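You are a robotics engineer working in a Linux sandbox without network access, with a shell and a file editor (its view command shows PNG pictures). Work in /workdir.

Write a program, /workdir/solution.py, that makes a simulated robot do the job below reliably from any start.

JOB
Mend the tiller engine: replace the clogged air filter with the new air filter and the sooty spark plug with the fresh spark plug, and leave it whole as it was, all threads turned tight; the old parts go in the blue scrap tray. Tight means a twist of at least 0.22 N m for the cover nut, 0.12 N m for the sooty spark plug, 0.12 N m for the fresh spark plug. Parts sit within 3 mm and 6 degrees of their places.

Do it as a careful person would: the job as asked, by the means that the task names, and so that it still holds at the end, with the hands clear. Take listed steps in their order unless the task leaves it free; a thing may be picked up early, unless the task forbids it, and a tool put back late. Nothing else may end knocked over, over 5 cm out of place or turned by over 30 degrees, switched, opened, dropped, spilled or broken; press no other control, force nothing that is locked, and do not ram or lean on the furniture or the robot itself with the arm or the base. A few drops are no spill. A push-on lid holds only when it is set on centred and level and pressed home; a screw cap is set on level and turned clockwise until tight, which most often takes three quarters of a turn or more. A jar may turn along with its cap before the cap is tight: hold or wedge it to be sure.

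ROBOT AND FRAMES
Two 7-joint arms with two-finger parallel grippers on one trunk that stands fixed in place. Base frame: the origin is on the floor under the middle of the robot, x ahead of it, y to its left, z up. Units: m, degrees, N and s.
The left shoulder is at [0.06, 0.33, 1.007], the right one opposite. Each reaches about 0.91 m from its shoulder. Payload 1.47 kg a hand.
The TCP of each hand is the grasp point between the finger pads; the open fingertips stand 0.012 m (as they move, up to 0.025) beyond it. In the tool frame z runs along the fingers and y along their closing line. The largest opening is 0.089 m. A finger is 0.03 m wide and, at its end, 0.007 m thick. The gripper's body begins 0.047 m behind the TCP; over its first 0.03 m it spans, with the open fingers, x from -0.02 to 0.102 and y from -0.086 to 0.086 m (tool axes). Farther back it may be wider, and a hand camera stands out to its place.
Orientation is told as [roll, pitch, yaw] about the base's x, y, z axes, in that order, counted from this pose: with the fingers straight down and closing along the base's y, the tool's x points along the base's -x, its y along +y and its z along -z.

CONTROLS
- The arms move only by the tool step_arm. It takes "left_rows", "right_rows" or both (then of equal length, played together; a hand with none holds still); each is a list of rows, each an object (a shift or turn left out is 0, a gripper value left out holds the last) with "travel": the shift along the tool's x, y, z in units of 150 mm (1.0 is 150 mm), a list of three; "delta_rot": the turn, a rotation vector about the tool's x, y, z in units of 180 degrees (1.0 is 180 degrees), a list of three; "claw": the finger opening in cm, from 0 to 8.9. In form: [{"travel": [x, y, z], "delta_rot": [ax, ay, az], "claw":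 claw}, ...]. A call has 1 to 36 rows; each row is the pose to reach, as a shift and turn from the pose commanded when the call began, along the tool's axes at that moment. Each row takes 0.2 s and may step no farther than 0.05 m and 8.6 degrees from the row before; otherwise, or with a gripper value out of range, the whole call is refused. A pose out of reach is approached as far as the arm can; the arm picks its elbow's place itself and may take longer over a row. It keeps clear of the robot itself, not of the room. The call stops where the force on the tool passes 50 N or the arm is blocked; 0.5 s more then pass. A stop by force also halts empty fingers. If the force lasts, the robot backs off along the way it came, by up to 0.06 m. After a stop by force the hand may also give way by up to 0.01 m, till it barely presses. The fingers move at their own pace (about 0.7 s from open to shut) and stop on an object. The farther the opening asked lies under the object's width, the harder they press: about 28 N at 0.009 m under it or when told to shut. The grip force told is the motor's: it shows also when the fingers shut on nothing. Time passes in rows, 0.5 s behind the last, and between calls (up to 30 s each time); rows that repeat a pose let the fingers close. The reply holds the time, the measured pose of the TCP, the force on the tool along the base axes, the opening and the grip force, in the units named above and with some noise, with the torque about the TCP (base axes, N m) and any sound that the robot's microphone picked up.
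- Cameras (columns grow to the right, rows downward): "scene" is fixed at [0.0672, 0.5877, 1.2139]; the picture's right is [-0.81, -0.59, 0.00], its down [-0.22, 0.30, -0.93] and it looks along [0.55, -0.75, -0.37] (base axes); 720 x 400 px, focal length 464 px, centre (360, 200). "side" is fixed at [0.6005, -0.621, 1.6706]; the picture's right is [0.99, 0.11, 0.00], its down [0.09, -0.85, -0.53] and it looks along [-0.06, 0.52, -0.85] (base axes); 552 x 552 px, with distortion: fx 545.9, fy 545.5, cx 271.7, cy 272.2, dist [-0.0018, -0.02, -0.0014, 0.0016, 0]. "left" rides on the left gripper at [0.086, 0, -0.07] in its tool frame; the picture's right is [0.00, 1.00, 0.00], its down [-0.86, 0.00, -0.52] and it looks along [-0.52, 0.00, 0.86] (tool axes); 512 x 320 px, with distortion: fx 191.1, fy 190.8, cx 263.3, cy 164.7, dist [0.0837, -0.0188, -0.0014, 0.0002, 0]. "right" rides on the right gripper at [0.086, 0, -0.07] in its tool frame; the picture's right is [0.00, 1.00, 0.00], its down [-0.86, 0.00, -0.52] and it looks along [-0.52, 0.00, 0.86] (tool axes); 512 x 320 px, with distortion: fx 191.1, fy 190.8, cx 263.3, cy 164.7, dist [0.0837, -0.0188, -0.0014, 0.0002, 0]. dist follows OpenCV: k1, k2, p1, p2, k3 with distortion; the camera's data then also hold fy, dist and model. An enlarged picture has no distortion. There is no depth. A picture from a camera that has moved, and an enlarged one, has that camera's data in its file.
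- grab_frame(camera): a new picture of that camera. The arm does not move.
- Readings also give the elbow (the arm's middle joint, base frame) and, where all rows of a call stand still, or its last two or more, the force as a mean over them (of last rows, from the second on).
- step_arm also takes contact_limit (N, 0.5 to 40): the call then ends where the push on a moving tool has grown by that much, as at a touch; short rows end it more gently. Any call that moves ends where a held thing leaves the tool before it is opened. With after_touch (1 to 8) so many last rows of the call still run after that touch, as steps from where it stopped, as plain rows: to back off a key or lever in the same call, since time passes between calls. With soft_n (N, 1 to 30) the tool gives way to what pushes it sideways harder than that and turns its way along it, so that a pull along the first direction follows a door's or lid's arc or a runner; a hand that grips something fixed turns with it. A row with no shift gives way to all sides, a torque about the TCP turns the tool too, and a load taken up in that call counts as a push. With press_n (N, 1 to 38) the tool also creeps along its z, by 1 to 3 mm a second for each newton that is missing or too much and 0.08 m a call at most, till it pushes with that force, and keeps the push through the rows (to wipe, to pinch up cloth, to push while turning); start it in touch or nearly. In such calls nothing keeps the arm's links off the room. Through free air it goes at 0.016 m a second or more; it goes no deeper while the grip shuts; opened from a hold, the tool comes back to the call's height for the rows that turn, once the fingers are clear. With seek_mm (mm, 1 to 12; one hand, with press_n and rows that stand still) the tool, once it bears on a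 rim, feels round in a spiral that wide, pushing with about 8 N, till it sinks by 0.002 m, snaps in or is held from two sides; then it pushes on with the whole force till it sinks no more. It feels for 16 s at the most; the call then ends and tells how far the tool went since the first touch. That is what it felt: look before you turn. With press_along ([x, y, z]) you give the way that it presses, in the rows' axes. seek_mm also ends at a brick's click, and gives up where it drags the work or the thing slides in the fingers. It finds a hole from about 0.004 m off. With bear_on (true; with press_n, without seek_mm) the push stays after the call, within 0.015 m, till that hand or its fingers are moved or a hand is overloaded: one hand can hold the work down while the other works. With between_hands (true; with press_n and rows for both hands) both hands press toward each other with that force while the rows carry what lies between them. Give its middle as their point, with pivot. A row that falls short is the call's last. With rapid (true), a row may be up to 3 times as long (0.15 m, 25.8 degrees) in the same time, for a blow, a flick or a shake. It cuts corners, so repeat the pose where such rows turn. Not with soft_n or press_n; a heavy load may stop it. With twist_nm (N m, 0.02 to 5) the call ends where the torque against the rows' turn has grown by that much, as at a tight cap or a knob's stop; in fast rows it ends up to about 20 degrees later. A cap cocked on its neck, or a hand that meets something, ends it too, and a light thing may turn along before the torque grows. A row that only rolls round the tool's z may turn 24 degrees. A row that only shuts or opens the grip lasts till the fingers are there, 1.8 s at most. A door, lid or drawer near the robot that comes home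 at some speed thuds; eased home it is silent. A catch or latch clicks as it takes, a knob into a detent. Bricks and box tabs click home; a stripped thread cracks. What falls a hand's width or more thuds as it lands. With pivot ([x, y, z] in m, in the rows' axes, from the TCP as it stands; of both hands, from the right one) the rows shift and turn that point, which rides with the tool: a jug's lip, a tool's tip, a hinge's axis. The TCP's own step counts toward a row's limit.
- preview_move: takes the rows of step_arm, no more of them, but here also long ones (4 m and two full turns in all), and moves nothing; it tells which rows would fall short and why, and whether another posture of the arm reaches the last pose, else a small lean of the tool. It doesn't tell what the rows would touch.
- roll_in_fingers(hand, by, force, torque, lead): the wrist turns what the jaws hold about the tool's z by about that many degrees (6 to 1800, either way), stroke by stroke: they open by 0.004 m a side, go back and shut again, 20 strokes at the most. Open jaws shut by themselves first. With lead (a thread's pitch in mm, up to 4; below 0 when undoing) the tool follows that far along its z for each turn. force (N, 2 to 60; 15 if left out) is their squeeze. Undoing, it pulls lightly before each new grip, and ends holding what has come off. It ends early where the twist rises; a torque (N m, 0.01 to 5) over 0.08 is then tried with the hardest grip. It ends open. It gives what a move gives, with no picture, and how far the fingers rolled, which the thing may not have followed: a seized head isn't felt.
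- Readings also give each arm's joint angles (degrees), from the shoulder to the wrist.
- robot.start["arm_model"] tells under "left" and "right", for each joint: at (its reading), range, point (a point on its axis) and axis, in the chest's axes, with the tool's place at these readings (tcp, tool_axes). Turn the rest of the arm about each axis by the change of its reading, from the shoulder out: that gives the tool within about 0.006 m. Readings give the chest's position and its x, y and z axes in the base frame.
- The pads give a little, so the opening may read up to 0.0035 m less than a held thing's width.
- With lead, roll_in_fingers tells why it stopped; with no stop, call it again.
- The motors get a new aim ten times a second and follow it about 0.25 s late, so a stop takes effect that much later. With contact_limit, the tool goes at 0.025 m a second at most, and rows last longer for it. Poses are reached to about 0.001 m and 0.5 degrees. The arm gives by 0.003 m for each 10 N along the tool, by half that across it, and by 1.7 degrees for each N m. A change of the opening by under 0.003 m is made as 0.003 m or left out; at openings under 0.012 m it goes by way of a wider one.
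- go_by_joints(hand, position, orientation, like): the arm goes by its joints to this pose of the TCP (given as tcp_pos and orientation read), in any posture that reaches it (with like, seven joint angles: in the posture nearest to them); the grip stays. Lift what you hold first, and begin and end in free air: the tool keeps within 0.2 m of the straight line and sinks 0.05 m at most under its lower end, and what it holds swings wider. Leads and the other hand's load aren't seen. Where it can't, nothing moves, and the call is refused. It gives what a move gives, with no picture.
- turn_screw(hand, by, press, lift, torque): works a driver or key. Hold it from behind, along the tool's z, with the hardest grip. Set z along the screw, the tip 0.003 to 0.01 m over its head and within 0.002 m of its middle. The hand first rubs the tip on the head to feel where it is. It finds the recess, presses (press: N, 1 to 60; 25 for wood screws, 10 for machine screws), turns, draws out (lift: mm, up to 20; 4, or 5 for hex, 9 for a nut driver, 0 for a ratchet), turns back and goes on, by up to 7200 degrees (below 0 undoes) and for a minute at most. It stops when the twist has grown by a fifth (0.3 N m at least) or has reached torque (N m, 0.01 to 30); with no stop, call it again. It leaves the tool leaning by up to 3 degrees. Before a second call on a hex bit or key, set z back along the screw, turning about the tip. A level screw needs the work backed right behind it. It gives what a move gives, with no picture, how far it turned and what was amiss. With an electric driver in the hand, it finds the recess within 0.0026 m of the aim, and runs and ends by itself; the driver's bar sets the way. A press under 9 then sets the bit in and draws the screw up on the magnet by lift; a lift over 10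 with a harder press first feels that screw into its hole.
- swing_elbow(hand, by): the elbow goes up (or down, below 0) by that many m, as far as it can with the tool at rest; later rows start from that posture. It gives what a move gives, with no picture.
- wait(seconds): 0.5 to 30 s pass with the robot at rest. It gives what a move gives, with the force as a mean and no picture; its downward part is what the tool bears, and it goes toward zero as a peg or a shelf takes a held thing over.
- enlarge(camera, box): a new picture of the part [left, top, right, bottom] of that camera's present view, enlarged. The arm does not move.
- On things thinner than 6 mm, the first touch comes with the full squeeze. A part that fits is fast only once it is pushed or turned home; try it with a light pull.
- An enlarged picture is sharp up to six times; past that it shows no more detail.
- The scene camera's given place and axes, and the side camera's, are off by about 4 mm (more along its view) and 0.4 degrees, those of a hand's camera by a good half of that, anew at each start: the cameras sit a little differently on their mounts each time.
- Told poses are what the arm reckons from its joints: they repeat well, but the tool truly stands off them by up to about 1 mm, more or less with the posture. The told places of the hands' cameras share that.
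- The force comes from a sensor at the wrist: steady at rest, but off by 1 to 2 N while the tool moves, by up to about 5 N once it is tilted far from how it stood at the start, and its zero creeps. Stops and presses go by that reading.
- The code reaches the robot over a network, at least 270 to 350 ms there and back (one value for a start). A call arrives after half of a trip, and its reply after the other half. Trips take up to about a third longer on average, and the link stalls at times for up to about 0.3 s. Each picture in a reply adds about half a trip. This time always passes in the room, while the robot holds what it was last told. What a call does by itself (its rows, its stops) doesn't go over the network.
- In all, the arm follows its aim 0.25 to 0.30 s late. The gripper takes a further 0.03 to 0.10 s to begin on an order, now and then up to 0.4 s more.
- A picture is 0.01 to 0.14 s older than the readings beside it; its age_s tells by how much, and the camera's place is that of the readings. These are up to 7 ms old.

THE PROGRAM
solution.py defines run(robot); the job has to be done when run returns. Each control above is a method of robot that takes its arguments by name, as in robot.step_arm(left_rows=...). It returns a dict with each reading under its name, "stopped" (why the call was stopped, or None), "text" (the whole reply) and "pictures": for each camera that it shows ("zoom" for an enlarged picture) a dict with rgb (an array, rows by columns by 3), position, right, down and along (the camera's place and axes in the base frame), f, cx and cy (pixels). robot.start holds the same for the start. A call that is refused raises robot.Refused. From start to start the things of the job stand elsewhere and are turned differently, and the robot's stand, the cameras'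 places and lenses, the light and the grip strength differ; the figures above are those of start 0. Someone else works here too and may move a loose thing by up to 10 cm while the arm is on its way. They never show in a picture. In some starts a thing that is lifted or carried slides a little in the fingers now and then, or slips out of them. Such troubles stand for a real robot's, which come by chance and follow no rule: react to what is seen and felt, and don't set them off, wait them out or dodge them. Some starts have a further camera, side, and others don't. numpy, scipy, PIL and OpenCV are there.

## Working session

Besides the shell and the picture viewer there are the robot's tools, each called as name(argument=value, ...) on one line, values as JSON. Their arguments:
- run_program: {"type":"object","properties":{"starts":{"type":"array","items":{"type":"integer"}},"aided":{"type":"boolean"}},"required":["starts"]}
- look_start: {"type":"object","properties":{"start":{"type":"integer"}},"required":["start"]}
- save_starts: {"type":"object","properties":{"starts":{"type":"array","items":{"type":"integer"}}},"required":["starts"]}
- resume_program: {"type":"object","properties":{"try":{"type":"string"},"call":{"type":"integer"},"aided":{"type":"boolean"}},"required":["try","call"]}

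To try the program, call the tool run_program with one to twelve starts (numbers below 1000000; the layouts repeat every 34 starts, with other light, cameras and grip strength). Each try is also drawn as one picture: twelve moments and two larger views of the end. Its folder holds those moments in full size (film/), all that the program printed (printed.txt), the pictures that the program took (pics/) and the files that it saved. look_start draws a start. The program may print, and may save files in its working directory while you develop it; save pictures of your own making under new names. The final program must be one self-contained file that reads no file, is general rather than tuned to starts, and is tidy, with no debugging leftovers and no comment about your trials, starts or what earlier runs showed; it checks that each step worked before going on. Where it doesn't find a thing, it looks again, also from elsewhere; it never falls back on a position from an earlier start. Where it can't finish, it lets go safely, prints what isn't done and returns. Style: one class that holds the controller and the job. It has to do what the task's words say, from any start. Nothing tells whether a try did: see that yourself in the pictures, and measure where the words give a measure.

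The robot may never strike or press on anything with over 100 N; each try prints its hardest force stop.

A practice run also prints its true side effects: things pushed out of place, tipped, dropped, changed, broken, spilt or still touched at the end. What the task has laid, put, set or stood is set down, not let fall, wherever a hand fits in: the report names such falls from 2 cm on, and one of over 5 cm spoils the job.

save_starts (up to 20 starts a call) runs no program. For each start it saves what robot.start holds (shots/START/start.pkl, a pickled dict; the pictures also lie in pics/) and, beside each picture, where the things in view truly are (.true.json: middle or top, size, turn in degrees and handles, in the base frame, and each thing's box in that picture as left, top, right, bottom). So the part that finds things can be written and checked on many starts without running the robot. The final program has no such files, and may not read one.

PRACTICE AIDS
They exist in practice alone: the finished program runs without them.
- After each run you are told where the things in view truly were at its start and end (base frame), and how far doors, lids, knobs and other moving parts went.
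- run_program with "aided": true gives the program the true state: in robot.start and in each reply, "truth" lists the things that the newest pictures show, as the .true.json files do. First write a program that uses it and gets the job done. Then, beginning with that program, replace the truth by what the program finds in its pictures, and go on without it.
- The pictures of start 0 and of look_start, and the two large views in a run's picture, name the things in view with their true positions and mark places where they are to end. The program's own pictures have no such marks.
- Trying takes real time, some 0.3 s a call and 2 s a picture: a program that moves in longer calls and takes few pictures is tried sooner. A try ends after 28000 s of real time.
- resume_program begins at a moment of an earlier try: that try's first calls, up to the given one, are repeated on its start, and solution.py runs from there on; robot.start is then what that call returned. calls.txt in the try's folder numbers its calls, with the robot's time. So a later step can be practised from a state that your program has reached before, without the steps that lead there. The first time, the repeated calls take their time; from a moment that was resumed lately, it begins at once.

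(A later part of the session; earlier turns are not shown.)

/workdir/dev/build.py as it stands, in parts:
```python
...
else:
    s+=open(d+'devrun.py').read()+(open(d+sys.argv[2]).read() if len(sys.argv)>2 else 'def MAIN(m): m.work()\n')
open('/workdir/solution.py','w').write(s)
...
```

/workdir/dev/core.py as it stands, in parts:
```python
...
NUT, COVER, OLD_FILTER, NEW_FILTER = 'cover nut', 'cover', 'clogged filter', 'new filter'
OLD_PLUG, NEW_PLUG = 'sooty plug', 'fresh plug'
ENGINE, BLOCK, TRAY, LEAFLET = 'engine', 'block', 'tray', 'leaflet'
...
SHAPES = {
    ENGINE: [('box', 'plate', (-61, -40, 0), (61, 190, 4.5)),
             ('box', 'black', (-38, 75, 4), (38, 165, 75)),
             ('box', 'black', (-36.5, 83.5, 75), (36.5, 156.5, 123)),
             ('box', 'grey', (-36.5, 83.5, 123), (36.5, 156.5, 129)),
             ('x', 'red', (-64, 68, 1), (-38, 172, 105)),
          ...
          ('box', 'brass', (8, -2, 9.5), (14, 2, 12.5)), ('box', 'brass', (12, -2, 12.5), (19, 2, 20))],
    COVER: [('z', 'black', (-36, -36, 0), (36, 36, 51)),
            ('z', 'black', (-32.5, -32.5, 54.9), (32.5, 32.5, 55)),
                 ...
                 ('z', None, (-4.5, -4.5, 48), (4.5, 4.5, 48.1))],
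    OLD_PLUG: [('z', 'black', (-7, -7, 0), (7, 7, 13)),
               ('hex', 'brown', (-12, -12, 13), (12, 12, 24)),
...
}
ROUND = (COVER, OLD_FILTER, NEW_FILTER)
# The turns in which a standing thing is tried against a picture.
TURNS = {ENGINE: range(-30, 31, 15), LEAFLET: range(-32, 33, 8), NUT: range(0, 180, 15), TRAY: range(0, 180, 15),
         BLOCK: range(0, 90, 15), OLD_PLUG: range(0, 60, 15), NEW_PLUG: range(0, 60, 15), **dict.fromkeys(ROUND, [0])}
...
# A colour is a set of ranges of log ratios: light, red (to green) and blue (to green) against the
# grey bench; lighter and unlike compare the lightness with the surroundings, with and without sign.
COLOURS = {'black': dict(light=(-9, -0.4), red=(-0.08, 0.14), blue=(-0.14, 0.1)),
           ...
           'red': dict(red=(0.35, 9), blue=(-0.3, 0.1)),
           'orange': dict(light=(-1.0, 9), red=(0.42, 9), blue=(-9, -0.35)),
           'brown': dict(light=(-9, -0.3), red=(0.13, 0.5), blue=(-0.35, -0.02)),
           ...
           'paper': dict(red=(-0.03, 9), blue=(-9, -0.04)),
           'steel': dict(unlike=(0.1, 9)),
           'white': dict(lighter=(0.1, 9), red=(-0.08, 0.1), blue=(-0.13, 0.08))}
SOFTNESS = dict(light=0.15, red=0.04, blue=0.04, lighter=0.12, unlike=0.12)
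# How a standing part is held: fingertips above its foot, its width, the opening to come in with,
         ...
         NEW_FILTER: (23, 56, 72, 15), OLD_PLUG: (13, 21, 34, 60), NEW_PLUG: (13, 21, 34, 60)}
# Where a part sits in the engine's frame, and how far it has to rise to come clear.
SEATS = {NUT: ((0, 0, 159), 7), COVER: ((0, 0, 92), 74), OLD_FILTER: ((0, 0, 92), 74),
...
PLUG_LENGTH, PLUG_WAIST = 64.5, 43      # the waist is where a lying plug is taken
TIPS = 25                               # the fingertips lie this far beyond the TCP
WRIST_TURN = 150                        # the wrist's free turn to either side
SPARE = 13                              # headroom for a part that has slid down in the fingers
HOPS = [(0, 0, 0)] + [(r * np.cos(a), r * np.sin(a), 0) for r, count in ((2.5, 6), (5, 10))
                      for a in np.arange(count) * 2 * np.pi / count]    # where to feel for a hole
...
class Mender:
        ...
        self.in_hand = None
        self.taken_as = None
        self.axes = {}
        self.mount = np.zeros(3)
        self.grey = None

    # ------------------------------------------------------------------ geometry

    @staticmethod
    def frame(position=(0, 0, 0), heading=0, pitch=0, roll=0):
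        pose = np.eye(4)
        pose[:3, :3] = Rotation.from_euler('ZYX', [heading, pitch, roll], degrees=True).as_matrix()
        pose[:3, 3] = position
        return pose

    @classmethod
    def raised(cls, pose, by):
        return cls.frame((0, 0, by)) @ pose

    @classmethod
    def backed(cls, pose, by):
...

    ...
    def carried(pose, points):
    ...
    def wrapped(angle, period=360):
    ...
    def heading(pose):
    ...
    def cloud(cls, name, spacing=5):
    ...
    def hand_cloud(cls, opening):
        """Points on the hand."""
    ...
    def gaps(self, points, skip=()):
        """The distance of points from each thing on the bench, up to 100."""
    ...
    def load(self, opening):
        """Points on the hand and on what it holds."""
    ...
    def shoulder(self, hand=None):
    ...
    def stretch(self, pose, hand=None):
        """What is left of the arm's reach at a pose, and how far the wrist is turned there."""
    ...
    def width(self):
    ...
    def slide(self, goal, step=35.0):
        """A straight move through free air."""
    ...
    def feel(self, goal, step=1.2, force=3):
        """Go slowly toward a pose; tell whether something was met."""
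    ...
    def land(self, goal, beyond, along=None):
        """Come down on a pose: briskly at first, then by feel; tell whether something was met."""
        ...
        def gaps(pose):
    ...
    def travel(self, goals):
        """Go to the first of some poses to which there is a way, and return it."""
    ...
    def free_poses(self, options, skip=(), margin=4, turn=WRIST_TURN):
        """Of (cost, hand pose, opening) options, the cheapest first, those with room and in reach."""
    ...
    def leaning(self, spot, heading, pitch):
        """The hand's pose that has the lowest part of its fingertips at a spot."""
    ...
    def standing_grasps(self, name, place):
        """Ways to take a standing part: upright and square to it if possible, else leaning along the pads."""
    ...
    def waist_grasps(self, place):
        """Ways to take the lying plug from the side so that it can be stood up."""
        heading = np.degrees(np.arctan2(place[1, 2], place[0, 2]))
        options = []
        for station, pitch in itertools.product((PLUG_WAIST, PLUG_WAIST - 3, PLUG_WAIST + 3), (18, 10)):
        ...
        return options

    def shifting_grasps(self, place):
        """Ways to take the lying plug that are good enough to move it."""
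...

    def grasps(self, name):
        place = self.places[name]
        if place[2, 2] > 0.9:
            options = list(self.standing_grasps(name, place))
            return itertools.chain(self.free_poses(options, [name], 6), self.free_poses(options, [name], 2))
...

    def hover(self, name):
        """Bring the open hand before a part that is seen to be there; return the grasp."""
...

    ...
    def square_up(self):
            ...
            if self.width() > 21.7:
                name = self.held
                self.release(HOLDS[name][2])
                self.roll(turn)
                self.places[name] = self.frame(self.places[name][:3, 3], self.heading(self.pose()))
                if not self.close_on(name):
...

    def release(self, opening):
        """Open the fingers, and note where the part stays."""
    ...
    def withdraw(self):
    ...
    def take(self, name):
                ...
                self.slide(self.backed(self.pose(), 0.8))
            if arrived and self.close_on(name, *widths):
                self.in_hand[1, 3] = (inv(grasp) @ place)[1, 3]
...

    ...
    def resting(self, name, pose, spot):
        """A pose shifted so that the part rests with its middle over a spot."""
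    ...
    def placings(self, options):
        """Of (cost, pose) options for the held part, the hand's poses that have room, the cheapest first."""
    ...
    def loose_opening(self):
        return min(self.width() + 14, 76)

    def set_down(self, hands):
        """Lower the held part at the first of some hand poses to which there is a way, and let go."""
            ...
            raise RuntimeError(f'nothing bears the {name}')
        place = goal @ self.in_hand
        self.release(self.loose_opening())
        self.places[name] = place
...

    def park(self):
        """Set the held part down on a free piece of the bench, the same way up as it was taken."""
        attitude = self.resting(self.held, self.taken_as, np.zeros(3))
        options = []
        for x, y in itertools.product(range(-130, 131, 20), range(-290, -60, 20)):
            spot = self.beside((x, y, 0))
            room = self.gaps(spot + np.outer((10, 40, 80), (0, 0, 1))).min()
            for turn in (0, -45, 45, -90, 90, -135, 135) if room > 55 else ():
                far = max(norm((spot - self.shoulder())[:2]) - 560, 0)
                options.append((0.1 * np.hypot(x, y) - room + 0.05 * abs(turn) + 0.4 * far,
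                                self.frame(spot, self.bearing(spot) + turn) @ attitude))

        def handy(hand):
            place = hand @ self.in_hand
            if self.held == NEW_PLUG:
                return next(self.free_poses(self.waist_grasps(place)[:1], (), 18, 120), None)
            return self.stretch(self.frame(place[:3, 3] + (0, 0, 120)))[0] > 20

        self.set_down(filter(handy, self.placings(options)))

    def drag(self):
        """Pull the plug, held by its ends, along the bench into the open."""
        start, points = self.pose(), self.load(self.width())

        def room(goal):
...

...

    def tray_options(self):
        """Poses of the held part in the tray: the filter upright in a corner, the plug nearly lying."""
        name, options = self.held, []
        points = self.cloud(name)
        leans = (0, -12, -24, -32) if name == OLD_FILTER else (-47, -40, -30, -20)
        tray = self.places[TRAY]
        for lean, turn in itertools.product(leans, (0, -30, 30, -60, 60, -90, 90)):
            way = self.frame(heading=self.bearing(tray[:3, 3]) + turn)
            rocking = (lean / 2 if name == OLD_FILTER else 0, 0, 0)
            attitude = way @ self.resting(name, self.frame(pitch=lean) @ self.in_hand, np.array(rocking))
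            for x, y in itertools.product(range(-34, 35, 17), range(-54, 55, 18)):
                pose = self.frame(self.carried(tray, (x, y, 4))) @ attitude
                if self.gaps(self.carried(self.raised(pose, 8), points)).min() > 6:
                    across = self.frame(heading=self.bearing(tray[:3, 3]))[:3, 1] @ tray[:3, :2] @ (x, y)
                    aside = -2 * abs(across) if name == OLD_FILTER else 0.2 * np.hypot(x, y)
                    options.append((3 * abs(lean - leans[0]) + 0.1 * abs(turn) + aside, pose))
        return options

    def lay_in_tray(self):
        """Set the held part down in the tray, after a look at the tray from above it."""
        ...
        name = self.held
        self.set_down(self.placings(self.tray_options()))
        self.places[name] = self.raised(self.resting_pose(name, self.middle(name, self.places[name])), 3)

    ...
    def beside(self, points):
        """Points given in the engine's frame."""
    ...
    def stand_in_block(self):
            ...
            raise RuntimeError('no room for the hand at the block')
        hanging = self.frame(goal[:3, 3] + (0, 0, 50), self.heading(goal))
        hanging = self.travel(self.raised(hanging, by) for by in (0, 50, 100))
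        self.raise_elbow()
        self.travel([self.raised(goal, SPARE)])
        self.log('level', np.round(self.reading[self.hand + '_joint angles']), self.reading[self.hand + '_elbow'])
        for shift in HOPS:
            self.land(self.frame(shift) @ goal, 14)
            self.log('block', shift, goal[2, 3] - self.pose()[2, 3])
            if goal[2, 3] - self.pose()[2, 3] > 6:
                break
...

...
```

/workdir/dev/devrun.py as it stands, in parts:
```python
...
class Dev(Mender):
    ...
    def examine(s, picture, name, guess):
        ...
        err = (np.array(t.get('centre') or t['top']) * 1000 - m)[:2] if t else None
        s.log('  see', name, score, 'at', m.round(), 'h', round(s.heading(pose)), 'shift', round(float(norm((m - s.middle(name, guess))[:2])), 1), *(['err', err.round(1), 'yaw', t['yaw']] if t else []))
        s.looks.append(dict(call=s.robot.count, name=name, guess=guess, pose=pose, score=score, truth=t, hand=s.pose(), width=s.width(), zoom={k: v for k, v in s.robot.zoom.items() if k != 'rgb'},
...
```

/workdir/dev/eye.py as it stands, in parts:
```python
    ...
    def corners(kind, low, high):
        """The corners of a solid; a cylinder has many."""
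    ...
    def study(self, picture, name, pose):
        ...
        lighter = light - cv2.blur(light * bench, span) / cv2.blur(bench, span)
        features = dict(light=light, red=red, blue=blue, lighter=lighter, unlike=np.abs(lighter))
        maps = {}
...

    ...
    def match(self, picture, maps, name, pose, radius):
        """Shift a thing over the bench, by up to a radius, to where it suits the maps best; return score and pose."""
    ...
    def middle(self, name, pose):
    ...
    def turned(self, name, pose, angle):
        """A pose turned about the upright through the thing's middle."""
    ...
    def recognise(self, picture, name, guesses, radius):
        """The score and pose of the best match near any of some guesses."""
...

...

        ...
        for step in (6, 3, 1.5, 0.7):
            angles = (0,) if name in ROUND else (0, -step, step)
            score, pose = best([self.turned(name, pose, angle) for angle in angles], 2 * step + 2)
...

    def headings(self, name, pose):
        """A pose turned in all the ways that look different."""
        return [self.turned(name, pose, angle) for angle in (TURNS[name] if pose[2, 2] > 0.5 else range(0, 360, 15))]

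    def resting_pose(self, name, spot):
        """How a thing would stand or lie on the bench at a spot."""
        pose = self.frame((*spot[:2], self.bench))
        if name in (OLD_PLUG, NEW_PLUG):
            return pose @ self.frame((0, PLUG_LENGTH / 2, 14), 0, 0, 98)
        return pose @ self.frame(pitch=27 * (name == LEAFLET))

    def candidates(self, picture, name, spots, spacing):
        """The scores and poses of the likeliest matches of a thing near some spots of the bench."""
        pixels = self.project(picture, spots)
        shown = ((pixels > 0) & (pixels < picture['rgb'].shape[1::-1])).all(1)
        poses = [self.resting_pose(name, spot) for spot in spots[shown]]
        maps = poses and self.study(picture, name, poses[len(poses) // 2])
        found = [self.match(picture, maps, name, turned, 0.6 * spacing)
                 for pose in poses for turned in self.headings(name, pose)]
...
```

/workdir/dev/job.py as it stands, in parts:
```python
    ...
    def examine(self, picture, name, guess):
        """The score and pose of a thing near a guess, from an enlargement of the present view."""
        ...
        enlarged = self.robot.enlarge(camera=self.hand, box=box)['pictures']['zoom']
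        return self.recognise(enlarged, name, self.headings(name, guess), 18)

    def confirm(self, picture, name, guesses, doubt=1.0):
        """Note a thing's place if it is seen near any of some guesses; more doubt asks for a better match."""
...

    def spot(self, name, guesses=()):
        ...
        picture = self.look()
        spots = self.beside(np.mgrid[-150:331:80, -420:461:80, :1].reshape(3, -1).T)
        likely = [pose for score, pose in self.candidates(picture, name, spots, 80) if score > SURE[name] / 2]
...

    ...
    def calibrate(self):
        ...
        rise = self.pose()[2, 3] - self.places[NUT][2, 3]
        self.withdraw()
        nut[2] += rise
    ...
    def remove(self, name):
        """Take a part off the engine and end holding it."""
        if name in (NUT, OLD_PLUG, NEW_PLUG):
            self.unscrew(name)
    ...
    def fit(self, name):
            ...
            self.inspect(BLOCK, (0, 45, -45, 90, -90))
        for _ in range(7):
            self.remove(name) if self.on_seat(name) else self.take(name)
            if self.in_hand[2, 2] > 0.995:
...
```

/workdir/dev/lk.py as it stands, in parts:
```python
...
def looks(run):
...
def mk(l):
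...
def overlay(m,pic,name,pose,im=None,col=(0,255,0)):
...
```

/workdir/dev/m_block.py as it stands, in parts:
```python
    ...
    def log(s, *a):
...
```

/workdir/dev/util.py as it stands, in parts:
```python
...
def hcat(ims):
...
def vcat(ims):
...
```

```bash
cd /workdir/dev; python - <<'EOF'
from lk import *
L=looks('024_start55'); ims=[]
def stats(l,pts):
    m=mk(l); pic=load(l['file']); logs=cv2.GaussianBlur(np.float32(np.log((pic['rgb']+8.)/(m.grey+8))),(0,0),0.8); im=pic['rgb'][:,:,::-1].copy()
    for (x,y,r) in pts:
        p=logs[y-r:y+r,x-r:x+r].reshape(-1,3); f=np.stack([p.mean(1),p[:,0]-p[:,1],p[:,2]-p[:,1]],1)
        print((x,y),np.round(np.percentile(f,[10,50,90],axis=0).T,2).tolist()); cv2.rectangle(im,(x-r,y-r),(x+r,y+r),(0,255,0))
    return im
l=[l for l in L if l['call']==190][0]; ims.append(stats(l,[(350,150,35),(250,100,8),(200,170,20)]))
l=[l for l in looks('024_start37') if l['name']==OLD_FILTER][-1]; ims.append(stats(l,[(256,130,10)]))
cv2.imwrite('m1.png',hcat(ims))
EOF
ls ../runs/024_start37/film | head -20
```

```text
(350, 150) [[-1.19, -0.76, -0.48], [0.19, 0.2, 0.24], [-1.07, -0.88, -0.78]]
(250, 100) [[-1.01, -0.98, -0.95], [0.72, 0.74, 0.75], [-0.87, -0.84, -0.8]]
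(200, 170) [[-1.44, -1.07, -0.97], [0.18, 0.2, 0.21], [-0.89, -0.84, -0.79]]
(256, 130) [[-0.77, -0.74, -0.71], [0.35, 0.36, 0.38], [-0.24, -0.23, -0.21]]
00_0s.png
01_45s.png
02_82s.png
03_108s.png
04_153s.png
05_212s.png
06_297s.png
07_417s.png
08_579s.png
09_682s.png
10_797s.png
11_906s.png
```

View /workdir/dev/m1.png

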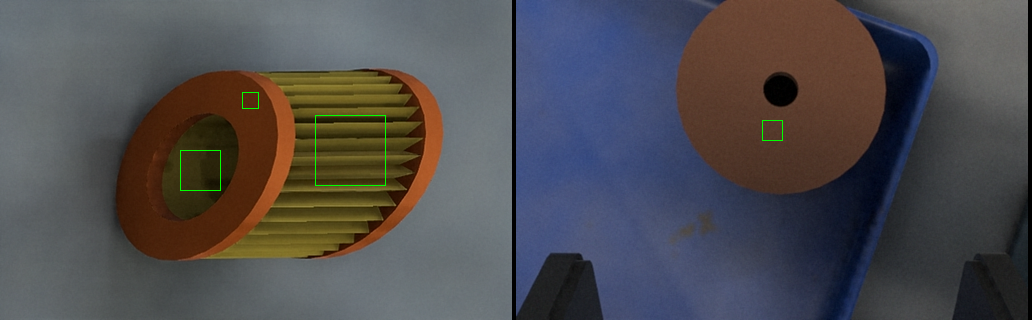

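```bash
cd /workdir/dev; cp core.py core_024.py; python - <<'EOF'
s=open('core.py').read()
def rep(a,b,cnt=1):
    global s
    assert s.count(a)>=1,a
    s=s.replace(a,b)
def between(a,b,new):
    global s
    i=s.index(a); j=s.index(b,i); s=s[:i]+new+s[j:]
between("    COVER: [('z', 'black', (-36, -36, 0)","    OLD_PLUG: [('z'",'''    COVER: [('z', 'black', (-35, -35, -0.1), (35, 35, 0)),
            ('z', 'black', (-36, -36, 0), (36, 36, 51)),
            ('z', 'black', (-32.5, -32.5, 54.9), (32.5, 32.5, 55)),
            ('z', 'black', (-21.3, -21.3, 55), (21.3, 21.3, 66.9)),
            ('z', 'black', (-21.3, -21.3, 66.9), (21.3, 21.3, 67)),
            ('z', None, (-4.5, -4.5, 67), (4.5, 4.5, 67.1))],
    **{name: [('z', paper, (-14, -14, -0.1), (14, 14, 0)),
              ('z', rubber, (-28, -28, 0), (28, 28, 4)),
              ('z', paper, (-27, -27, 4), (27, 27, 44)),
              ('z', rubber, (-28, -28, 44), (28, 28, 48)),
              ('z', None, (-4.5, -4.5, 48), (4.5, 4.5, 48.1))]
       for name, paper, rubber in ((OLD_FILTER, 'dirt', 'brown'), (NEW_FILTER, 'yellow', 'orange'))},
''')
rep("""'orange': dict(light=(-1.0, 9), red=(0.42, 9), blue=(-9, -0.35)),""","""'orange': dict(light=(-1.7, 9), red=(0.42, 9), blue=(-9, -0.35)),
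           'yellow': dict(red=(0.03, 0.5), blue=(-9, -0.45)),
           'dirt': dict(light=(-9, -0.5), red=(-0.02, 0.5), blue=(-0.6, 0.04)),""")
rep("""           'steel': dict(unlike=(0.1, 9)),\n""","")
rep("lighter=0.12, unlike=0.12)","lighter=0.12)")
rep("# grey bench; lighter and unlike compare the lightness with the surroundings, with and without sign.","# grey bench, and lighter against the surroundings.")
rep("ROUND = (COVER, OLD_FILTER, NEW_FILTER)\n","""ROUND, PLUGS, SCRAP = (COVER, OLD_FILTER, NEW_FILTER), (OLD_PLUG, NEW_PLUG), (OLD_FILTER, OLD_PLUG)
# The tilts at which a part can come to rest on the bench.
RESTS = {NUT: (0, 90, 122), COVER: (0, 90, 133, 180), OLD_FILTER: (0, 90, 180), NEW_FILTER: (0, 90, 180),
         OLD_PLUG: (98,), NEW_PLUG: (98,)}
""")
rep("# Where a part sits in","""# How a part that has fallen over is held: at which heights along its axis, and the opening to come in with.
FALLEN_HOLDS = {NUT: ((16,), 52), COVER: ((32, 24), 88), OLD_FILTER: ((24,), 72), NEW_FILTER: ((28, 20), 72)}
# Where a part sits in""")
between("HOPS = [","HOVER = ",'''HOPS = sorted(((2 * i + j, 1.73 * j) for i in range(-3, 4) for j in range(-3, 4) if abs(i + j) < 4),
              key=lambda hop: np.hypot(*hop))   # where to feel for a hole
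''')
rep('''    @staticmethod
    def apart(''','''    @staticmethod
    def lean(pose):
        """How far a pose's axis is tilted, and which way."""
        return np.degrees([np.arccos(np.clip(pose[2, 2], -1, 1)), np.arctan2(pose[1, 2], pose[0, 2])])

    @staticmethod
    def apart(''')
s=s.replace("        heading = np.degrees(np.arctan2(place[1, 2], place[0, 2]))\n","        _, heading = self.lean(place)\n")
between("    def grasps(self, name):","    def hover(",'''    def attitudes(self, name, in_hand):
        """How a part can be set down by pitching the hand: its tilt at rest, the shortfall from that, and its pose."""
        lean, hand = np.degrees(np.arctan2(in_hand[0, 2], in_hand[2, 2])), self.hand_cloud(FALLEN_HOLDS[name][1] - 14)
        for rest, side, short in itertools.product(RESTS[name], (-1, 1), (0, 12, 24)):
            pitch = self.wrapped(side * (rest + short) - lean)
            if -62 < pitch < 46:
                pose = self.resting(name, self.frame(pitch=pitch) @ in_hand, np.zeros(3))
                if self.carried(pose @ inv(in_hand), hand)[:, 2].min() > -1:
                    yield rest, short, pose

    def fallen_grasps(self, name, place, righting):
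        """Ways to take a part that has fallen over, across its axis: to turn it nearer upright, or just to move it."""
        tilt, way = self.lean(place)
        stations, opening = FALLEN_HOLDS[name]
        pitches = (30, 36, 45, -36, -46, -56) if righting else (0, -15, 15, -30, 30)
        for station, pitch, turn in itertools.product(stations, pitches, (0, 180)):
            spot = self.carried(place, (0, 0, station))
            spot[2] = max(spot[2] - 19, self.bench)
            pose = self.leaning(spot, way + turn, pitch)
            rest, short, _ = min(self.attitudes(name, inv(pose) @ place), key=lambda way: way[:2], default=(180, 0, 0))
            if rest < tilt - 20 or not righting:
                for spin in range(0, 180, 30) if tilt > 170 else (0,):
                    spun = self.turned(name, place, spin) @ inv(place) @ pose
                    yield righting * (rest + short) + 0.3 * abs(pitch) + 0.1 * abs(self.stretch(spun)[1]), spun, opening

    def righting_grasps(self, name, place):
        return self.waist_grasps(place) if name in PLUGS else self.fallen_grasps(name, place, True)

    def grasps(self, name):
        """The free ways to take a part, the best first."""
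        place = self.places[name]
        if place[2, 2] > 0.9:
            options = list(self.standing_grasps(name, place))
            return itertools.chain(self.free_poses(options, [name], 6), self.free_poses(options, [name], 2))
        righting = () if name in SCRAP else self.righting_grasps(name, place)
        shifting = self.shifting_grasps(place) if name in PLUGS else self.fallen_grasps(name, place, False)
        return itertools.chain(self.free_poses(righting, [name], 3, 175), self.free_poses(shifting, [name], 2))

''')
between("            if place[2, 2] > 0.9:\n                widths","            if arrived and self.close_on",'''            widths = () if place[2, 2] > 0.9 else (self.claw - 22, self.claw - 3)
            if place[2, 2] > 0.9 or name in ROUND:
                arrived = not self.feel(grasp, 4, 4)
            else:
                arrived = self.land(grasp, 6, self.backed) and (inv(grasp) @ self.pose())[2, 3] < 5
                self.slide(self.backed(self.pose(), 0.8))
''')
rep("return min(self.width() + 14, 76)","return self.width() + 12")
between("        place = goal @ self.in_hand\n","        self.withdraw()",'''        place = self.settled(name, goal @ self.in_hand)
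        self.release(self.loose_opening())
        self.places[name] = place
''')
between("    def park(self):","    def drag(",'''    def park(self):
        """Set the held part down on a free piece of the bench, as near upright as the hand can turn it."""
        name = self.held
        attitudes = [(self.lean(self.taken_as)[0], 0, self.resting(name, self.taken_as, np.zeros(3)))]
        if name not in PLUGS and self.taken_as[2, 2] < 0.9:
            attitudes += self.attitudes(name, self.in_hand)
        options = []
        for x, y in itertools.product(range(-130, 131, 20), range(-290, -60, 20)):
            spot = self.beside((x, y, 0))
            room = self.gaps(spot + np.outer((10, 40, 80), (0, 0, 1))).min()
            far, bearing = max(norm((spot - self.shoulder())[:2]) - 560, 0), self.bearing(spot)
            for turn in (0, -45, 45, -90, 90, -135, 135) if room > 55 else ():
                way, cost = self.frame(spot, bearing + turn), 0.1 * np.hypot(x, y) - room + 0.05 * abs(turn) + 0.4 * far
                options += [(cost + 3 * (rest + short), way @ attitude) for rest, short, attitude in attitudes]

        def handy(hand):
            place = self.settled(name, hand @ self.in_hand)
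            if place[2, 2] < 0.9:
                return next(self.free_poses(self.righting_grasps(name, place), (), 18, 120), None)
            return self.stretch(self.frame(place[:3, 3] + (0, 0, 120)))[0] > 20

        self.set_down(filter(handy, self.placings(options)))

''')
between("    def tray_options(self):","    def lay_in_tray(",'''    def tray_options(self):
        """Poses of the held part in the tray: the filter near a wall, the plug lying or nearly so."""
        name, options = self.held, []
        points, tray = self.cloud(name), self.places[TRAY]
        leans = (0,) if self.taken_as[2, 2] < 0.9 else (0, -12, -24, -32) if name in ROUND else (-47, -40, -30, -20)
        for lean, turn in itertools.product(leans, (0, -30, 30, -60, 60, -90, 90)):
            way = self.frame(heading=self.bearing(tray[:3, 3]) + turn)
            rocking = (lean / 2 if name in ROUND else 0, 0, 0)
            attitude = way @ self.resting(name, self.frame(pitch=lean) @ self.taken_as, np.array(rocking))
            for x, y in itertools.product(range(-34, 35, 17), range(-54, 55, 18)):
                pose = self.frame(self.carried(tray, (x, y, 4))) @ attitude
                if self.gaps(self.carried(self.raised(pose, 8), points)).min() > 6:
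                    across = self.frame(heading=self.bearing(tray[:3, 3]))[:3, 1] @ tray[:3, :2] @ (x, y)
                    aside = -2 * abs(across) if name in ROUND else 0.2 * np.hypot(x, y)
                    options.append((3 * abs(lean - leans[0]) + 0.1 * abs(turn) + aside, pose))
        return options

''')
rep('''        name = self.held
        self.set_down(self.placings(self.tray_options()))
        self.places[name] = self.raised(self.resting_pose(name, self.middle(name, self.places[name])), 3)
''','''        self.set_down(self.placings(self.tray_options()))
''')
rep('''        for shift in HOPS:
            self.land(self.frame(shift) @ goal, 14)
            self.log('block', shift, goal[2, 3] - self.pose()[2, 3])
''','''        for back, aside in HOPS:
            self.land(goal @ self.frame((0, aside, 0)) @ self.frame((back + 1.4) * self.in_hand[:3, 1]), 14)
            self.log('block', back, aside, goal[2, 3] - self.pose()[2, 3])
''')
s=s.replace("self.land(goal @ self.frame((0, aside, 0)) @ self.frame((back + 1.4) * self.in_hand[:3, 1]), 14)","self.land(self.frame(level[:3, :2] @ (-back - PLUG_SAG, aside)) @ goal, 14)")
rep('''        hanging = self.frame(goal[:3, 3] + (0, 0, 50), self.heading(goal))
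        hanging = self.travel(self.raised(hanging, by) for by in (0, 50, 100))
''','''        level = self.frame(goal[:3, 3], self.heading(goal))
        hanging = self.travel(self.raised(level, by) for by in (50, 100, 150))
''')
rep("TIPS = 25 ","PLUG_SAG = 1.4                          # the pads' edges grip it this much farther out\nTIPS = 25 ")
open('core.py','w').write(s)

s=open('eye.py').read()
rep("features = dict(light=light, red=red, blue=blue, lighter=lighter, unlike=np.abs(lighter))","features = dict(light=light, red=red, blue=blue, lighter=lighter)")
rep("angles = (0,) if name in ROUND else (0, -step, step)","angles = (0,) if name in ROUND and abs(pose[2, 2]) > 0.9 else (0, -step, step)")
between("    def headings(","    def candidates(",'''    def headings(self, name, pose):
        """A pose turned in all the ways that look different."""
        angles = TURNS[name] if abs(pose[2, 2]) > 0.8 else range(0, 360, 30 if name in ROUND else 15)
        return [self.turned(name, pose, angle) for angle in angles]

    def resting_pose(self, name, spot, tilt, heading=0):
        """How a thing rests on the bench at some tilt, with its middle over a spot."""
        pose = self.frame(heading=heading, pitch=27 * (name == LEAFLET), roll=tilt)
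        foot = min(self.carried(pose, self.corners(kind, low, high))[:, 2].min() for kind, _, low, high in SHAPES[name])
        return self.frame(np.append((spot - self.middle(name, pose))[:2], self.bench - foot)) @ pose

    def settled(self, name, pose):
        """How a part comes to rest when it is let go in a pose."""
        tilt, way = self.lean(pose)
        rest = min(RESTS[name], key=lambda rest: abs(rest - tilt))
        return self.resting_pose(name, self.middle(name, pose), rest, way + 90 if rest else self.heading(pose))

''')
rep("poses = [self.resting_pose(name, spot) for spot in spots[shown]]","poses = [self.resting_pose(name, spot, tilt) for spot in spots[shown] for tilt in RESTS.get(name, [0])]")
open('eye.py','w').write(s)

s=open('job.py').read()
rep('''        return self.recognise(enlarged, name, self.headings(name, guess), 18)
''','''        poses = self.headings(name, guess)
        like = [pose for pose in poses if pose[:3, 2] @ guess[:3, 2] > 0.5]
        unlike = [[pose for pose in poses if pose[:3, 2] @ guess[:3, 2] <= 0.5]]
        if name in RESTS and middle[2] < self.bench + 43:
            unlike += [self.headings(name, self.resting_pose(name, middle, tilt))
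                       for tilt in RESTS[name] if abs(tilt - self.lean(guess)[0]) > 10]
        score, pose = self.recognise(enlarged, name, like, 18)
        others = [self.recognise(enlarged, name, poses, 18) for poses in unlike if poses]
        self.log('   rests', score, [(round(other[0], 2), round(self.lean(other[1])[0])) for other in others])
        return max([(score, pose), *((other - 0.08, pose) for other, pose in others)], key=lambda match: match[0])
''')
rep("for _ in range(7):\n            self.remove","for _ in range(9):\n            self.remove")
rep("if name in (NUT, OLD_PLUG, NEW_PLUG):","if name not in ROUND:")
rep("np.mgrid[-150:331:80,","np.mgrid[-150:411:80,")
open('job.py','w').write(s)
s=open('devrun.py').read()
rep("'h', round(s.heading(pose)),","'h', round(s.heading(pose)) if pose[2, 2] > 0.8 else s.lean(pose).round(),")
rep("'yaw', t['yaw']]","'yaw', t['yaw'], 'tilt', t.get('tilt')]")
open('devrun.py','w').write(s)
EOF
grep -n "self.taken_as\|note_attitude" core.py | cut -c1-120; cat > t6.py <<'EOF'
from lk import *
def redo(l):
    m=mk(l); pic=load(l['file']); full=load(l['full'])
    class Rb:
        def enlarge(s,**k): return {'pictures':{'zoom':pic}}
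    m.robot=Rb(); log=[]; m.log=lambda *a:log.append(a); sc,P=m.examine(full,l['name'],l['guess'])
    t=l['truth']; e=(np.array(t['centre'])*1000-m.middle(l['name'],P)).round(1) if t and 'centre' in t else None
    return m,pic,sc,P,e,log[0][1:]
if __name__=='__main__':
  ims=[]
  for r,cs in (('024_start55',[190,195]),('024_start39',[172,202,246]),('024_start36',[136])):
    L=looks(r)
    for c in cs:
        l=min(L,key=lambda l:abs(l['call']-c)); t=time.time(); m,pic,sc,P,e,lg=redo(l); print(c,round(sc,2),m.lean(P).round(),e,l['truth']['tilt'],l['truth']['yaw'],round(lg[0],2),lg[1],f'{time.time()-t:.1f}s')
        ims.append(cv2.resize(overlay(m,pic,l['name'],P),(340,212),interpolation=cv2.INTER_AREA))
  cv2.imwrite('m1.png',vcat([hcat(ims[:3]),hcat(ims[3:])]))
EOF
OMP_NUM_THREADS=1 python t6.py
```

```text
143:        self.taken_as = None
566:                self.note_attitude()
572:    def note_attitude(self):
574:        self.taken_as = self.frame(heading=-self.heading(self.pose())) @ self.pose() @ self.in_hand
603:        attitudes = [(self.lean(self.taken_as)[0], 0, self.resting(name, self.taken_as, np.zeros(3)))]
604:        if name not in PLUGS and self.taken_as[2, 2] < 0.9:
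642:        leans = (0,) if self.taken_as[2, 2] < 0.9 else (0, -12, -24, -32) if name in ROUND else (-47, -40, -30, -20)
646:            attitude = way @ self.resting(name, self.frame(pitch=lean) @ self.taken_as, np.array(rocking))
763:                self.note_attitude()
190 2.04 [ 90. -70.] [-0.2  3.6  0.6] 90 -160.0 0.41 [(2.12, 90), (0.61, 180)] 0.6s
195 1.96 [ 90. 111.] [-0.8  1.8  0.6] 90 -160.0 0.1 [(2.04, 90), (0.36, 180)] 0.6s
172 1.38 [133.  53.] [-7.  -7.2 -0.6] 132 -41.0 1.08 [(1.37, 90), (1.46, 133), (1.27, 180)] 0.8s
202 1.87 [133. 160.] [-1.7 -0.  -0.6] 132 -41.0 1.29 [(1.28, 90), (1.95, 133), (1.42, 180)] 0.7s
246 1.71 [133. 157.] [-1.6 -0.9 -0.6] 132 -41.0 1.38 [(1.32, 90), (1.79, 133), (1.54, 180)] 0.7s
136 2.14 [0. 0.] [1.6 0.1 0.3] 0 155.0 2.14 [(0.34, 90), (0.82, 122)] 0.5s
```

View /workdir/dev/m1.png

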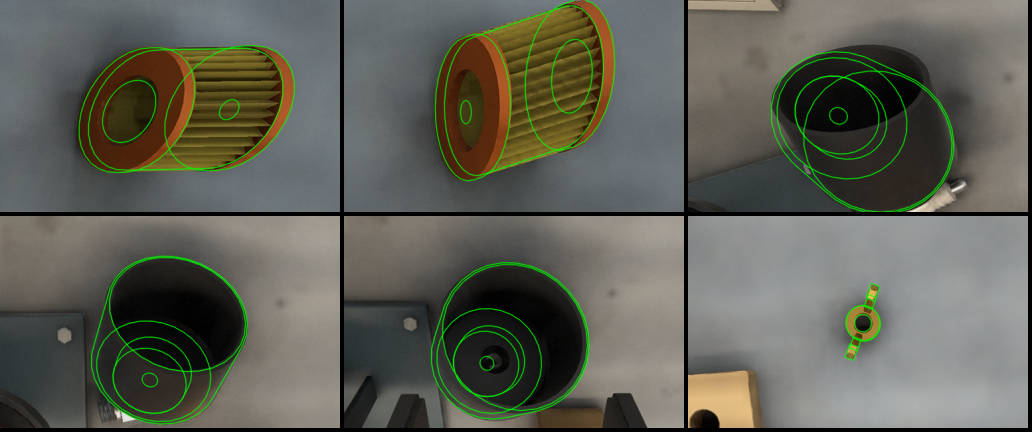

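```bash
cd /workdir/dev; python - <<'EOF'
def rep(a,b):
    global s
    assert s.count(a)>=1,a
    s=s.replace(a,b)
def between(a,b,new):
    global s
    i=s.index(a); j=s.index(b,i); s=s[:i]+new+s[j:]
s=open('eye.py').read()
between("    def headings(","    def resting_pose(",'''    def headings(self, name, pose):
        """A standing pose turned in all the ways that look different, a lying one through a quarter turn."""
        angles = TURNS[name] if abs(pose[2, 2]) > 0.8 else (-30, 0, 30) if name in ROUND else range(-45, 45, 15)
        return [self.turned(name, pose, angle) for angle in angles]

''')
rep('''    def settled(''','''    def rests(self, name, spot):
        """The ways in which a thing can stand or lie at a spot, the lying ones for each quarter turn."""
        return [self.resting_pose(name, spot, tilt, heading)
                for tilt in RESTS.get(name, [0]) for heading in range(0, 360, 90 if tilt % 180 else 360)]

    def settled(''')
rep("def resting_pose(self, name, spot, tilt, heading=0)","def resting_pose(self, name, spot, tilt, heading)")
rep("poses = [self.resting_pose(name, spot, tilt) for spot in spots[shown] for tilt in RESTS.get(name, [0])]","poses = [pose for spot in spots[shown] for pose in self.rests(name, spot)]")
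open('eye.py','w').write(s)
s=open('job.py').read()
between("        poses = self.headings(name, guess)\n","    def confirm(",'''        others = self.rests(name, middle) if name in RESTS and middle[2] < self.bench + 43 else []
        found = [self.recognise(enlarged, name, self.headings(name, pose), 18) for pose in [guess, *others]]
        self.log('   rests', [(round(other[0], 2), *self.lean(other[1]).round().astype(int).tolist()) for other in found])
        return max(found, key=lambda match: match[0] + 0.08 * (match[1][:3, 2] @ guess[:3, 2] > 0.85))

''')
open('job.py','w').write(s)
s=open('t6.py').read()
s=s.replace("round(lg[0],2),lg[1],","sorted(lg[0])[::-1][:4],")
open('t6.py','w').write(s)
EOF
cat > t7.py <<'EOF'
from t6 import *
res={}
for d in sorted(glob.glob('/workdir/runs/024_*'))[int(sys.argv[1])::2]:
    for l in looks(os.path.basename(d)):
        t=l['truth']
        if not t or 'centre' not in t or not l['file'] or l['score']<0.6 or t['tilt']>5 and l['name'] not in PLUGS: continue
        if norm((np.array(t['centre'])*1000-mk(l).middle(l['name'],l['pose']))[:2])>12: continue
        m,pic,sc,P,e,lg=redo(l); tilt=m.lean(P)[0]
        alt=max([x[0] for x in lg[0] if abs(x[1]-tilt)>10 or (tilt>10 and abs(m.wrapped(x[2]-m.lean(P)[1]))>60)],default=-9)
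        res.setdefault(l['name']+(' lying' if tilt>10 else ''),[]).append((sc,l['score'],norm(e[:2]),sc-alt,abs(tilt-t['tilt'])))
pickle.dump(res,open(f'/tmp/t7_{sys.argv[1]}.pkl','wb'))
EOF
export OMP_NUM_THREADS=1; python t6.py; (python t7.py 0 & python t7.py 1; wait); python - <<'EOF'
import pickle,numpy as np
R={}
for i in (0,1):
    for k,v in pickle.load(open(f'/tmp/t7_{i}.pkl','rb')).items(): R.setdefault(k,[]).extend(v)
for k,v in R.items():
    v=np.array(v); print(k,len(v),'score',np.percentile(v[:,0],[0,10,50]).round(2),'old',np.percentile(v[:,1],[0,50]).round(2),'err',np.percentile(v[:,2],[50,90,100]).round(1),'margin',np.sort(v[:,3])[:3].round(2),'wrong',(v[:,4]>15).sum())
EOF
```

```text
190 2.12 [ 90. -70.] [-0.2  3.6  0.6] 90 -160.0 [(2.12, 90, -70), (2.06, 90, 110), (1.0, 90, 20), (0.94, 90, -160)] 1.3s
195 2.04 [ 90. 111.] [-0.8  1.8  0.6] 90 -160.0 [(2.04, 90, 111), (2.01, 90, -69), (0.72, 90, 20), (0.64, 90, -160)] 1.4s
172 1.92 [133. 160.] [ 1.3  1.  -0.6] 132 -41.0 [(1.92, 133, 160), (1.46, 133, 53), (1.45, 133, 28), (1.41, 133, -69)] 1.9s
202 1.95 [133. 160.] [-1.7 -0.  -0.6] 132 -41.0 [(1.95, 133, 160), (1.45, 133, -38), (1.42, 180, -90), (1.42, 133, -53)] 1.7s
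246 1.79 [133. 157.] [-1.6 -0.9 -0.6] 132 -41.0 [(1.79, 133, 157), (1.54, 180, -90), (1.38, 133, 4), (1.38, 0, 0)] 1.7s
136 2.14 [0. 0.] [1.6 0.1 0.3] 0 155.0 [(2.14, 0, 0), (2.14, 0, 0), (0.82, 122, 43), (0.82, 122, 41)] 1.2s
cover nut 58 score [1.59 1.77 2.05] old [1.59 2.05] err [1.3 3.8 4.8] margin [1.11 1.12 1.13] wrong 0
new filter 37 score [1.46 1.77 2.19] old [1.12 2.3 ] err [1.  1.6 2.2] margin [0.11 0.11 0.16] wrong 0
fresh plug lying 36 score [0.95 0.99 1.17] old [0.95 1.15] err [1.5 2.4 3. ] margin [0.27 0.32 0.36] wrong 0
cover 43 score [1.13 1.25 2.13] old [1.1  2.13] err [1.3 2.1 2.5] margin [0.33 0.57 0.58] wrong 0
clogged filter 25 score [1.65 1.82 2.05] old [1.44 1.93] err [1.  1.4 1.7] margin [0.34 0.38 0.43] wrong 0
sooty plug 10 score [1.55 1.81 1.9 ] old [1.55 1.9 ] err [1.1 1.6 1.9] margin [10.55 10.84 10.84] wrong 0
sooty plug lying 10 score [1.54 1.55 1.63] old [1.5 1.6] err [1.2 1.5 2.5] margin [0.83 0.84 0.84] wrong 0
fresh plug 3 score [0.78 0.78 0.79] old [0.78 0.79] err [1.1 1.3 1.3] margin [9.78 9.79 9.98] wrong 0
```

```bash
cd /workdir; ls; ls dev; wc -l dev/core.py dev/eye.py dev/job.py; cat dev/build.py; cat dev/devrun.py
```

```text
dev
pics
runs
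shots
solution.py
start0
aided.py
base.py
build.py
c1.py
core.py
core_019.py
core_024.py
data.py
devrun.py
e1.py
e10.py
e11.py
e12.py
e13.py
e14.py
e2.py
e3.py
e4.py
e5.py
e6.py
e7.py
e8.py
e9.py
eye.py
g1.py
g2.py
job.py
lk.py
m1.png
m2.png
m_block.py
m_survey.py
mont.py
o1.py
p1.py
p2.py
p3.py
p4.py
p5.py
p6.py
p7.py
p8.py
summ.py
summ2.py
summ3.py
t1.py
t2.py
t3.py
t4.py
t5.py
t6.py
t7.py
tile.py
util.py
v1.py
v10.py
v2.py
v2p.py
v2s.py
v3.py
v4.py
v5.py
v6.py
v7.py
v8.py
v9.py
vis.py
  875 dev/core.py
  168 dev/eye.py
  278 dev/job.py
 1321 total
import sys,re
d='/workdir/dev/'
s=''.join(open(d+f).read() for f in ('core.py','eye.py','job.py'))
if sys.argv[1]=='final':
    s=''.join(l for l in s.splitlines(True) if not re.match(r'\s*(self\.log\(|self\.parts = )',l))
    s+='\n\ndef run(robot):\n    Mender(robot).work()\n'
else:
    s+=open(d+'devrun.py').read()+(open(d+sys.argv[2]).read() if len(sys.argv)>2 else 'def MAIN(m): m.work()\n')
open('/workdir/solution.py','w').write(s)
compile(s,'solution.py','exec'); print(len(s.splitlines()),'lines')


import json, traceback, os, pickle
TRUE = {NUT: 'cover nut', COVER: 'air cleaner cover', OLD_FILTER: 'clogged air filter', NEW_FILTER: 'new air filter',
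        OLD_PLUG: 'sooty spark plug', NEW_PLUG: 'fresh spark plug', TRAY: 'blue scrap tray'}
class Watchdog:
    def __init__(s, robot, calls=1300, seconds=2000):
        s.robot, s.count, s.calls, s.start, s.Refused = robot, 0, calls, robot.start, robot.Refused
        s.until = robot.start['time_s'] + seconds; s.now = 0; s.truth = {}; s.zoom = None
        for t in robot.start.get('truth') or []: s.truth[t['name']] = t
    def __getattr__(s, name):
        def call(**kw):
            s.count += 1
            if s.count > s.calls or s.now > s.until: raise KeyboardInterrupt('watchdog')
            rep = getattr(s.robot, name)(**kw); s.now = rep.get('time_s') or s.now
            for t in rep.get('truth') or []: s.truth[t['name']] = t
            if name == 'enlarge': s.zoom = rep['pictures']['zoom']
            if name == 'preview_move' and 'every row is in reach' not in rep['text']:
                with open('log.txt', 'a') as f: print('   preview:', rep['text'][:200], file=f)
            return rep
        return call
class Dev(Mender):
    looks = []
    def log(s, *a):
        if a[0] == 'FAILED': a = a + (traceback.format_exc()[-700:], s.reading['stopped'])
        with open('log.txt', 'a') as f: print(f"{s.reading['time_s']:.0f} c{s.robot.count}", *[np.round(x, 2) if isinstance(x, (float, np.ndarray)) else x for x in a], file=f)
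    def examine(s, picture, name, guess):
        score, pose = super().examine(picture, name, guess)
        t = s.robot.truth.get(TRUE.get(name)); m = s.middle(name, pose)
        err = (np.array(t.get('centre') or t['top']) * 1000 - m)[:2] if t else None
        s.log('  see', name, score, 'at', m.round(), 'h', round(s.heading(pose)) if pose[2, 2] > 0.8 else s.lean(pose).round(), 'shift', round(float(norm((m - s.middle(name, guess))[:2])), 1), *(['err', err.round(1), 'yaw', t['yaw'], 'tilt', t.get('tilt')] if t else []))
        s.looks.append(dict(call=s.robot.count, name=name, guess=guess, pose=pose, score=score, truth=t, hand=s.pose(), width=s.width(), zoom={k: v for k, v in s.robot.zoom.items() if k != 'rgb'},
                            state={k: (dict(v) if isinstance(v, dict) else np.copy(v) if isinstance(v, np.ndarray) else v) for k, v in vars(s).items() if k not in ('robot', 'reading')}))
        pickle.dump(s.looks, open('looks.pkl', 'wb'))
        return score, pose
    def candidates(s, picture, name, spots, spacing):
        found = super().candidates(picture, name, spots, spacing)
        s.log(' cand', name, [round(f[0], 2) for f in found]); return found
    def do(s, step, name):
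        s.nstep = getattr(s, 'nstep', -1) + 1
        pickle.dump({k: v for k, v in vars(s).items() if k not in ('robot', 'reading')}, open(f'state{s.nstep}.pkl', 'wb'))
        s.log('step', s.nstep, name); super().do(step, name)
    def gauge_engine(s):
        super().gauge_engine(); s.log('engine', s.hand, s.places[ENGINE][:3, 3], s.heading(s.places[ENGINE]))
def run(robot):
    m = Dev(Watchdog(robot))
    try:
        MAIN(m); m.log('END')
    except BaseException as e:
        m.log('FAILED', 'crash'); print('CRASH', repr(e)[:150])
```

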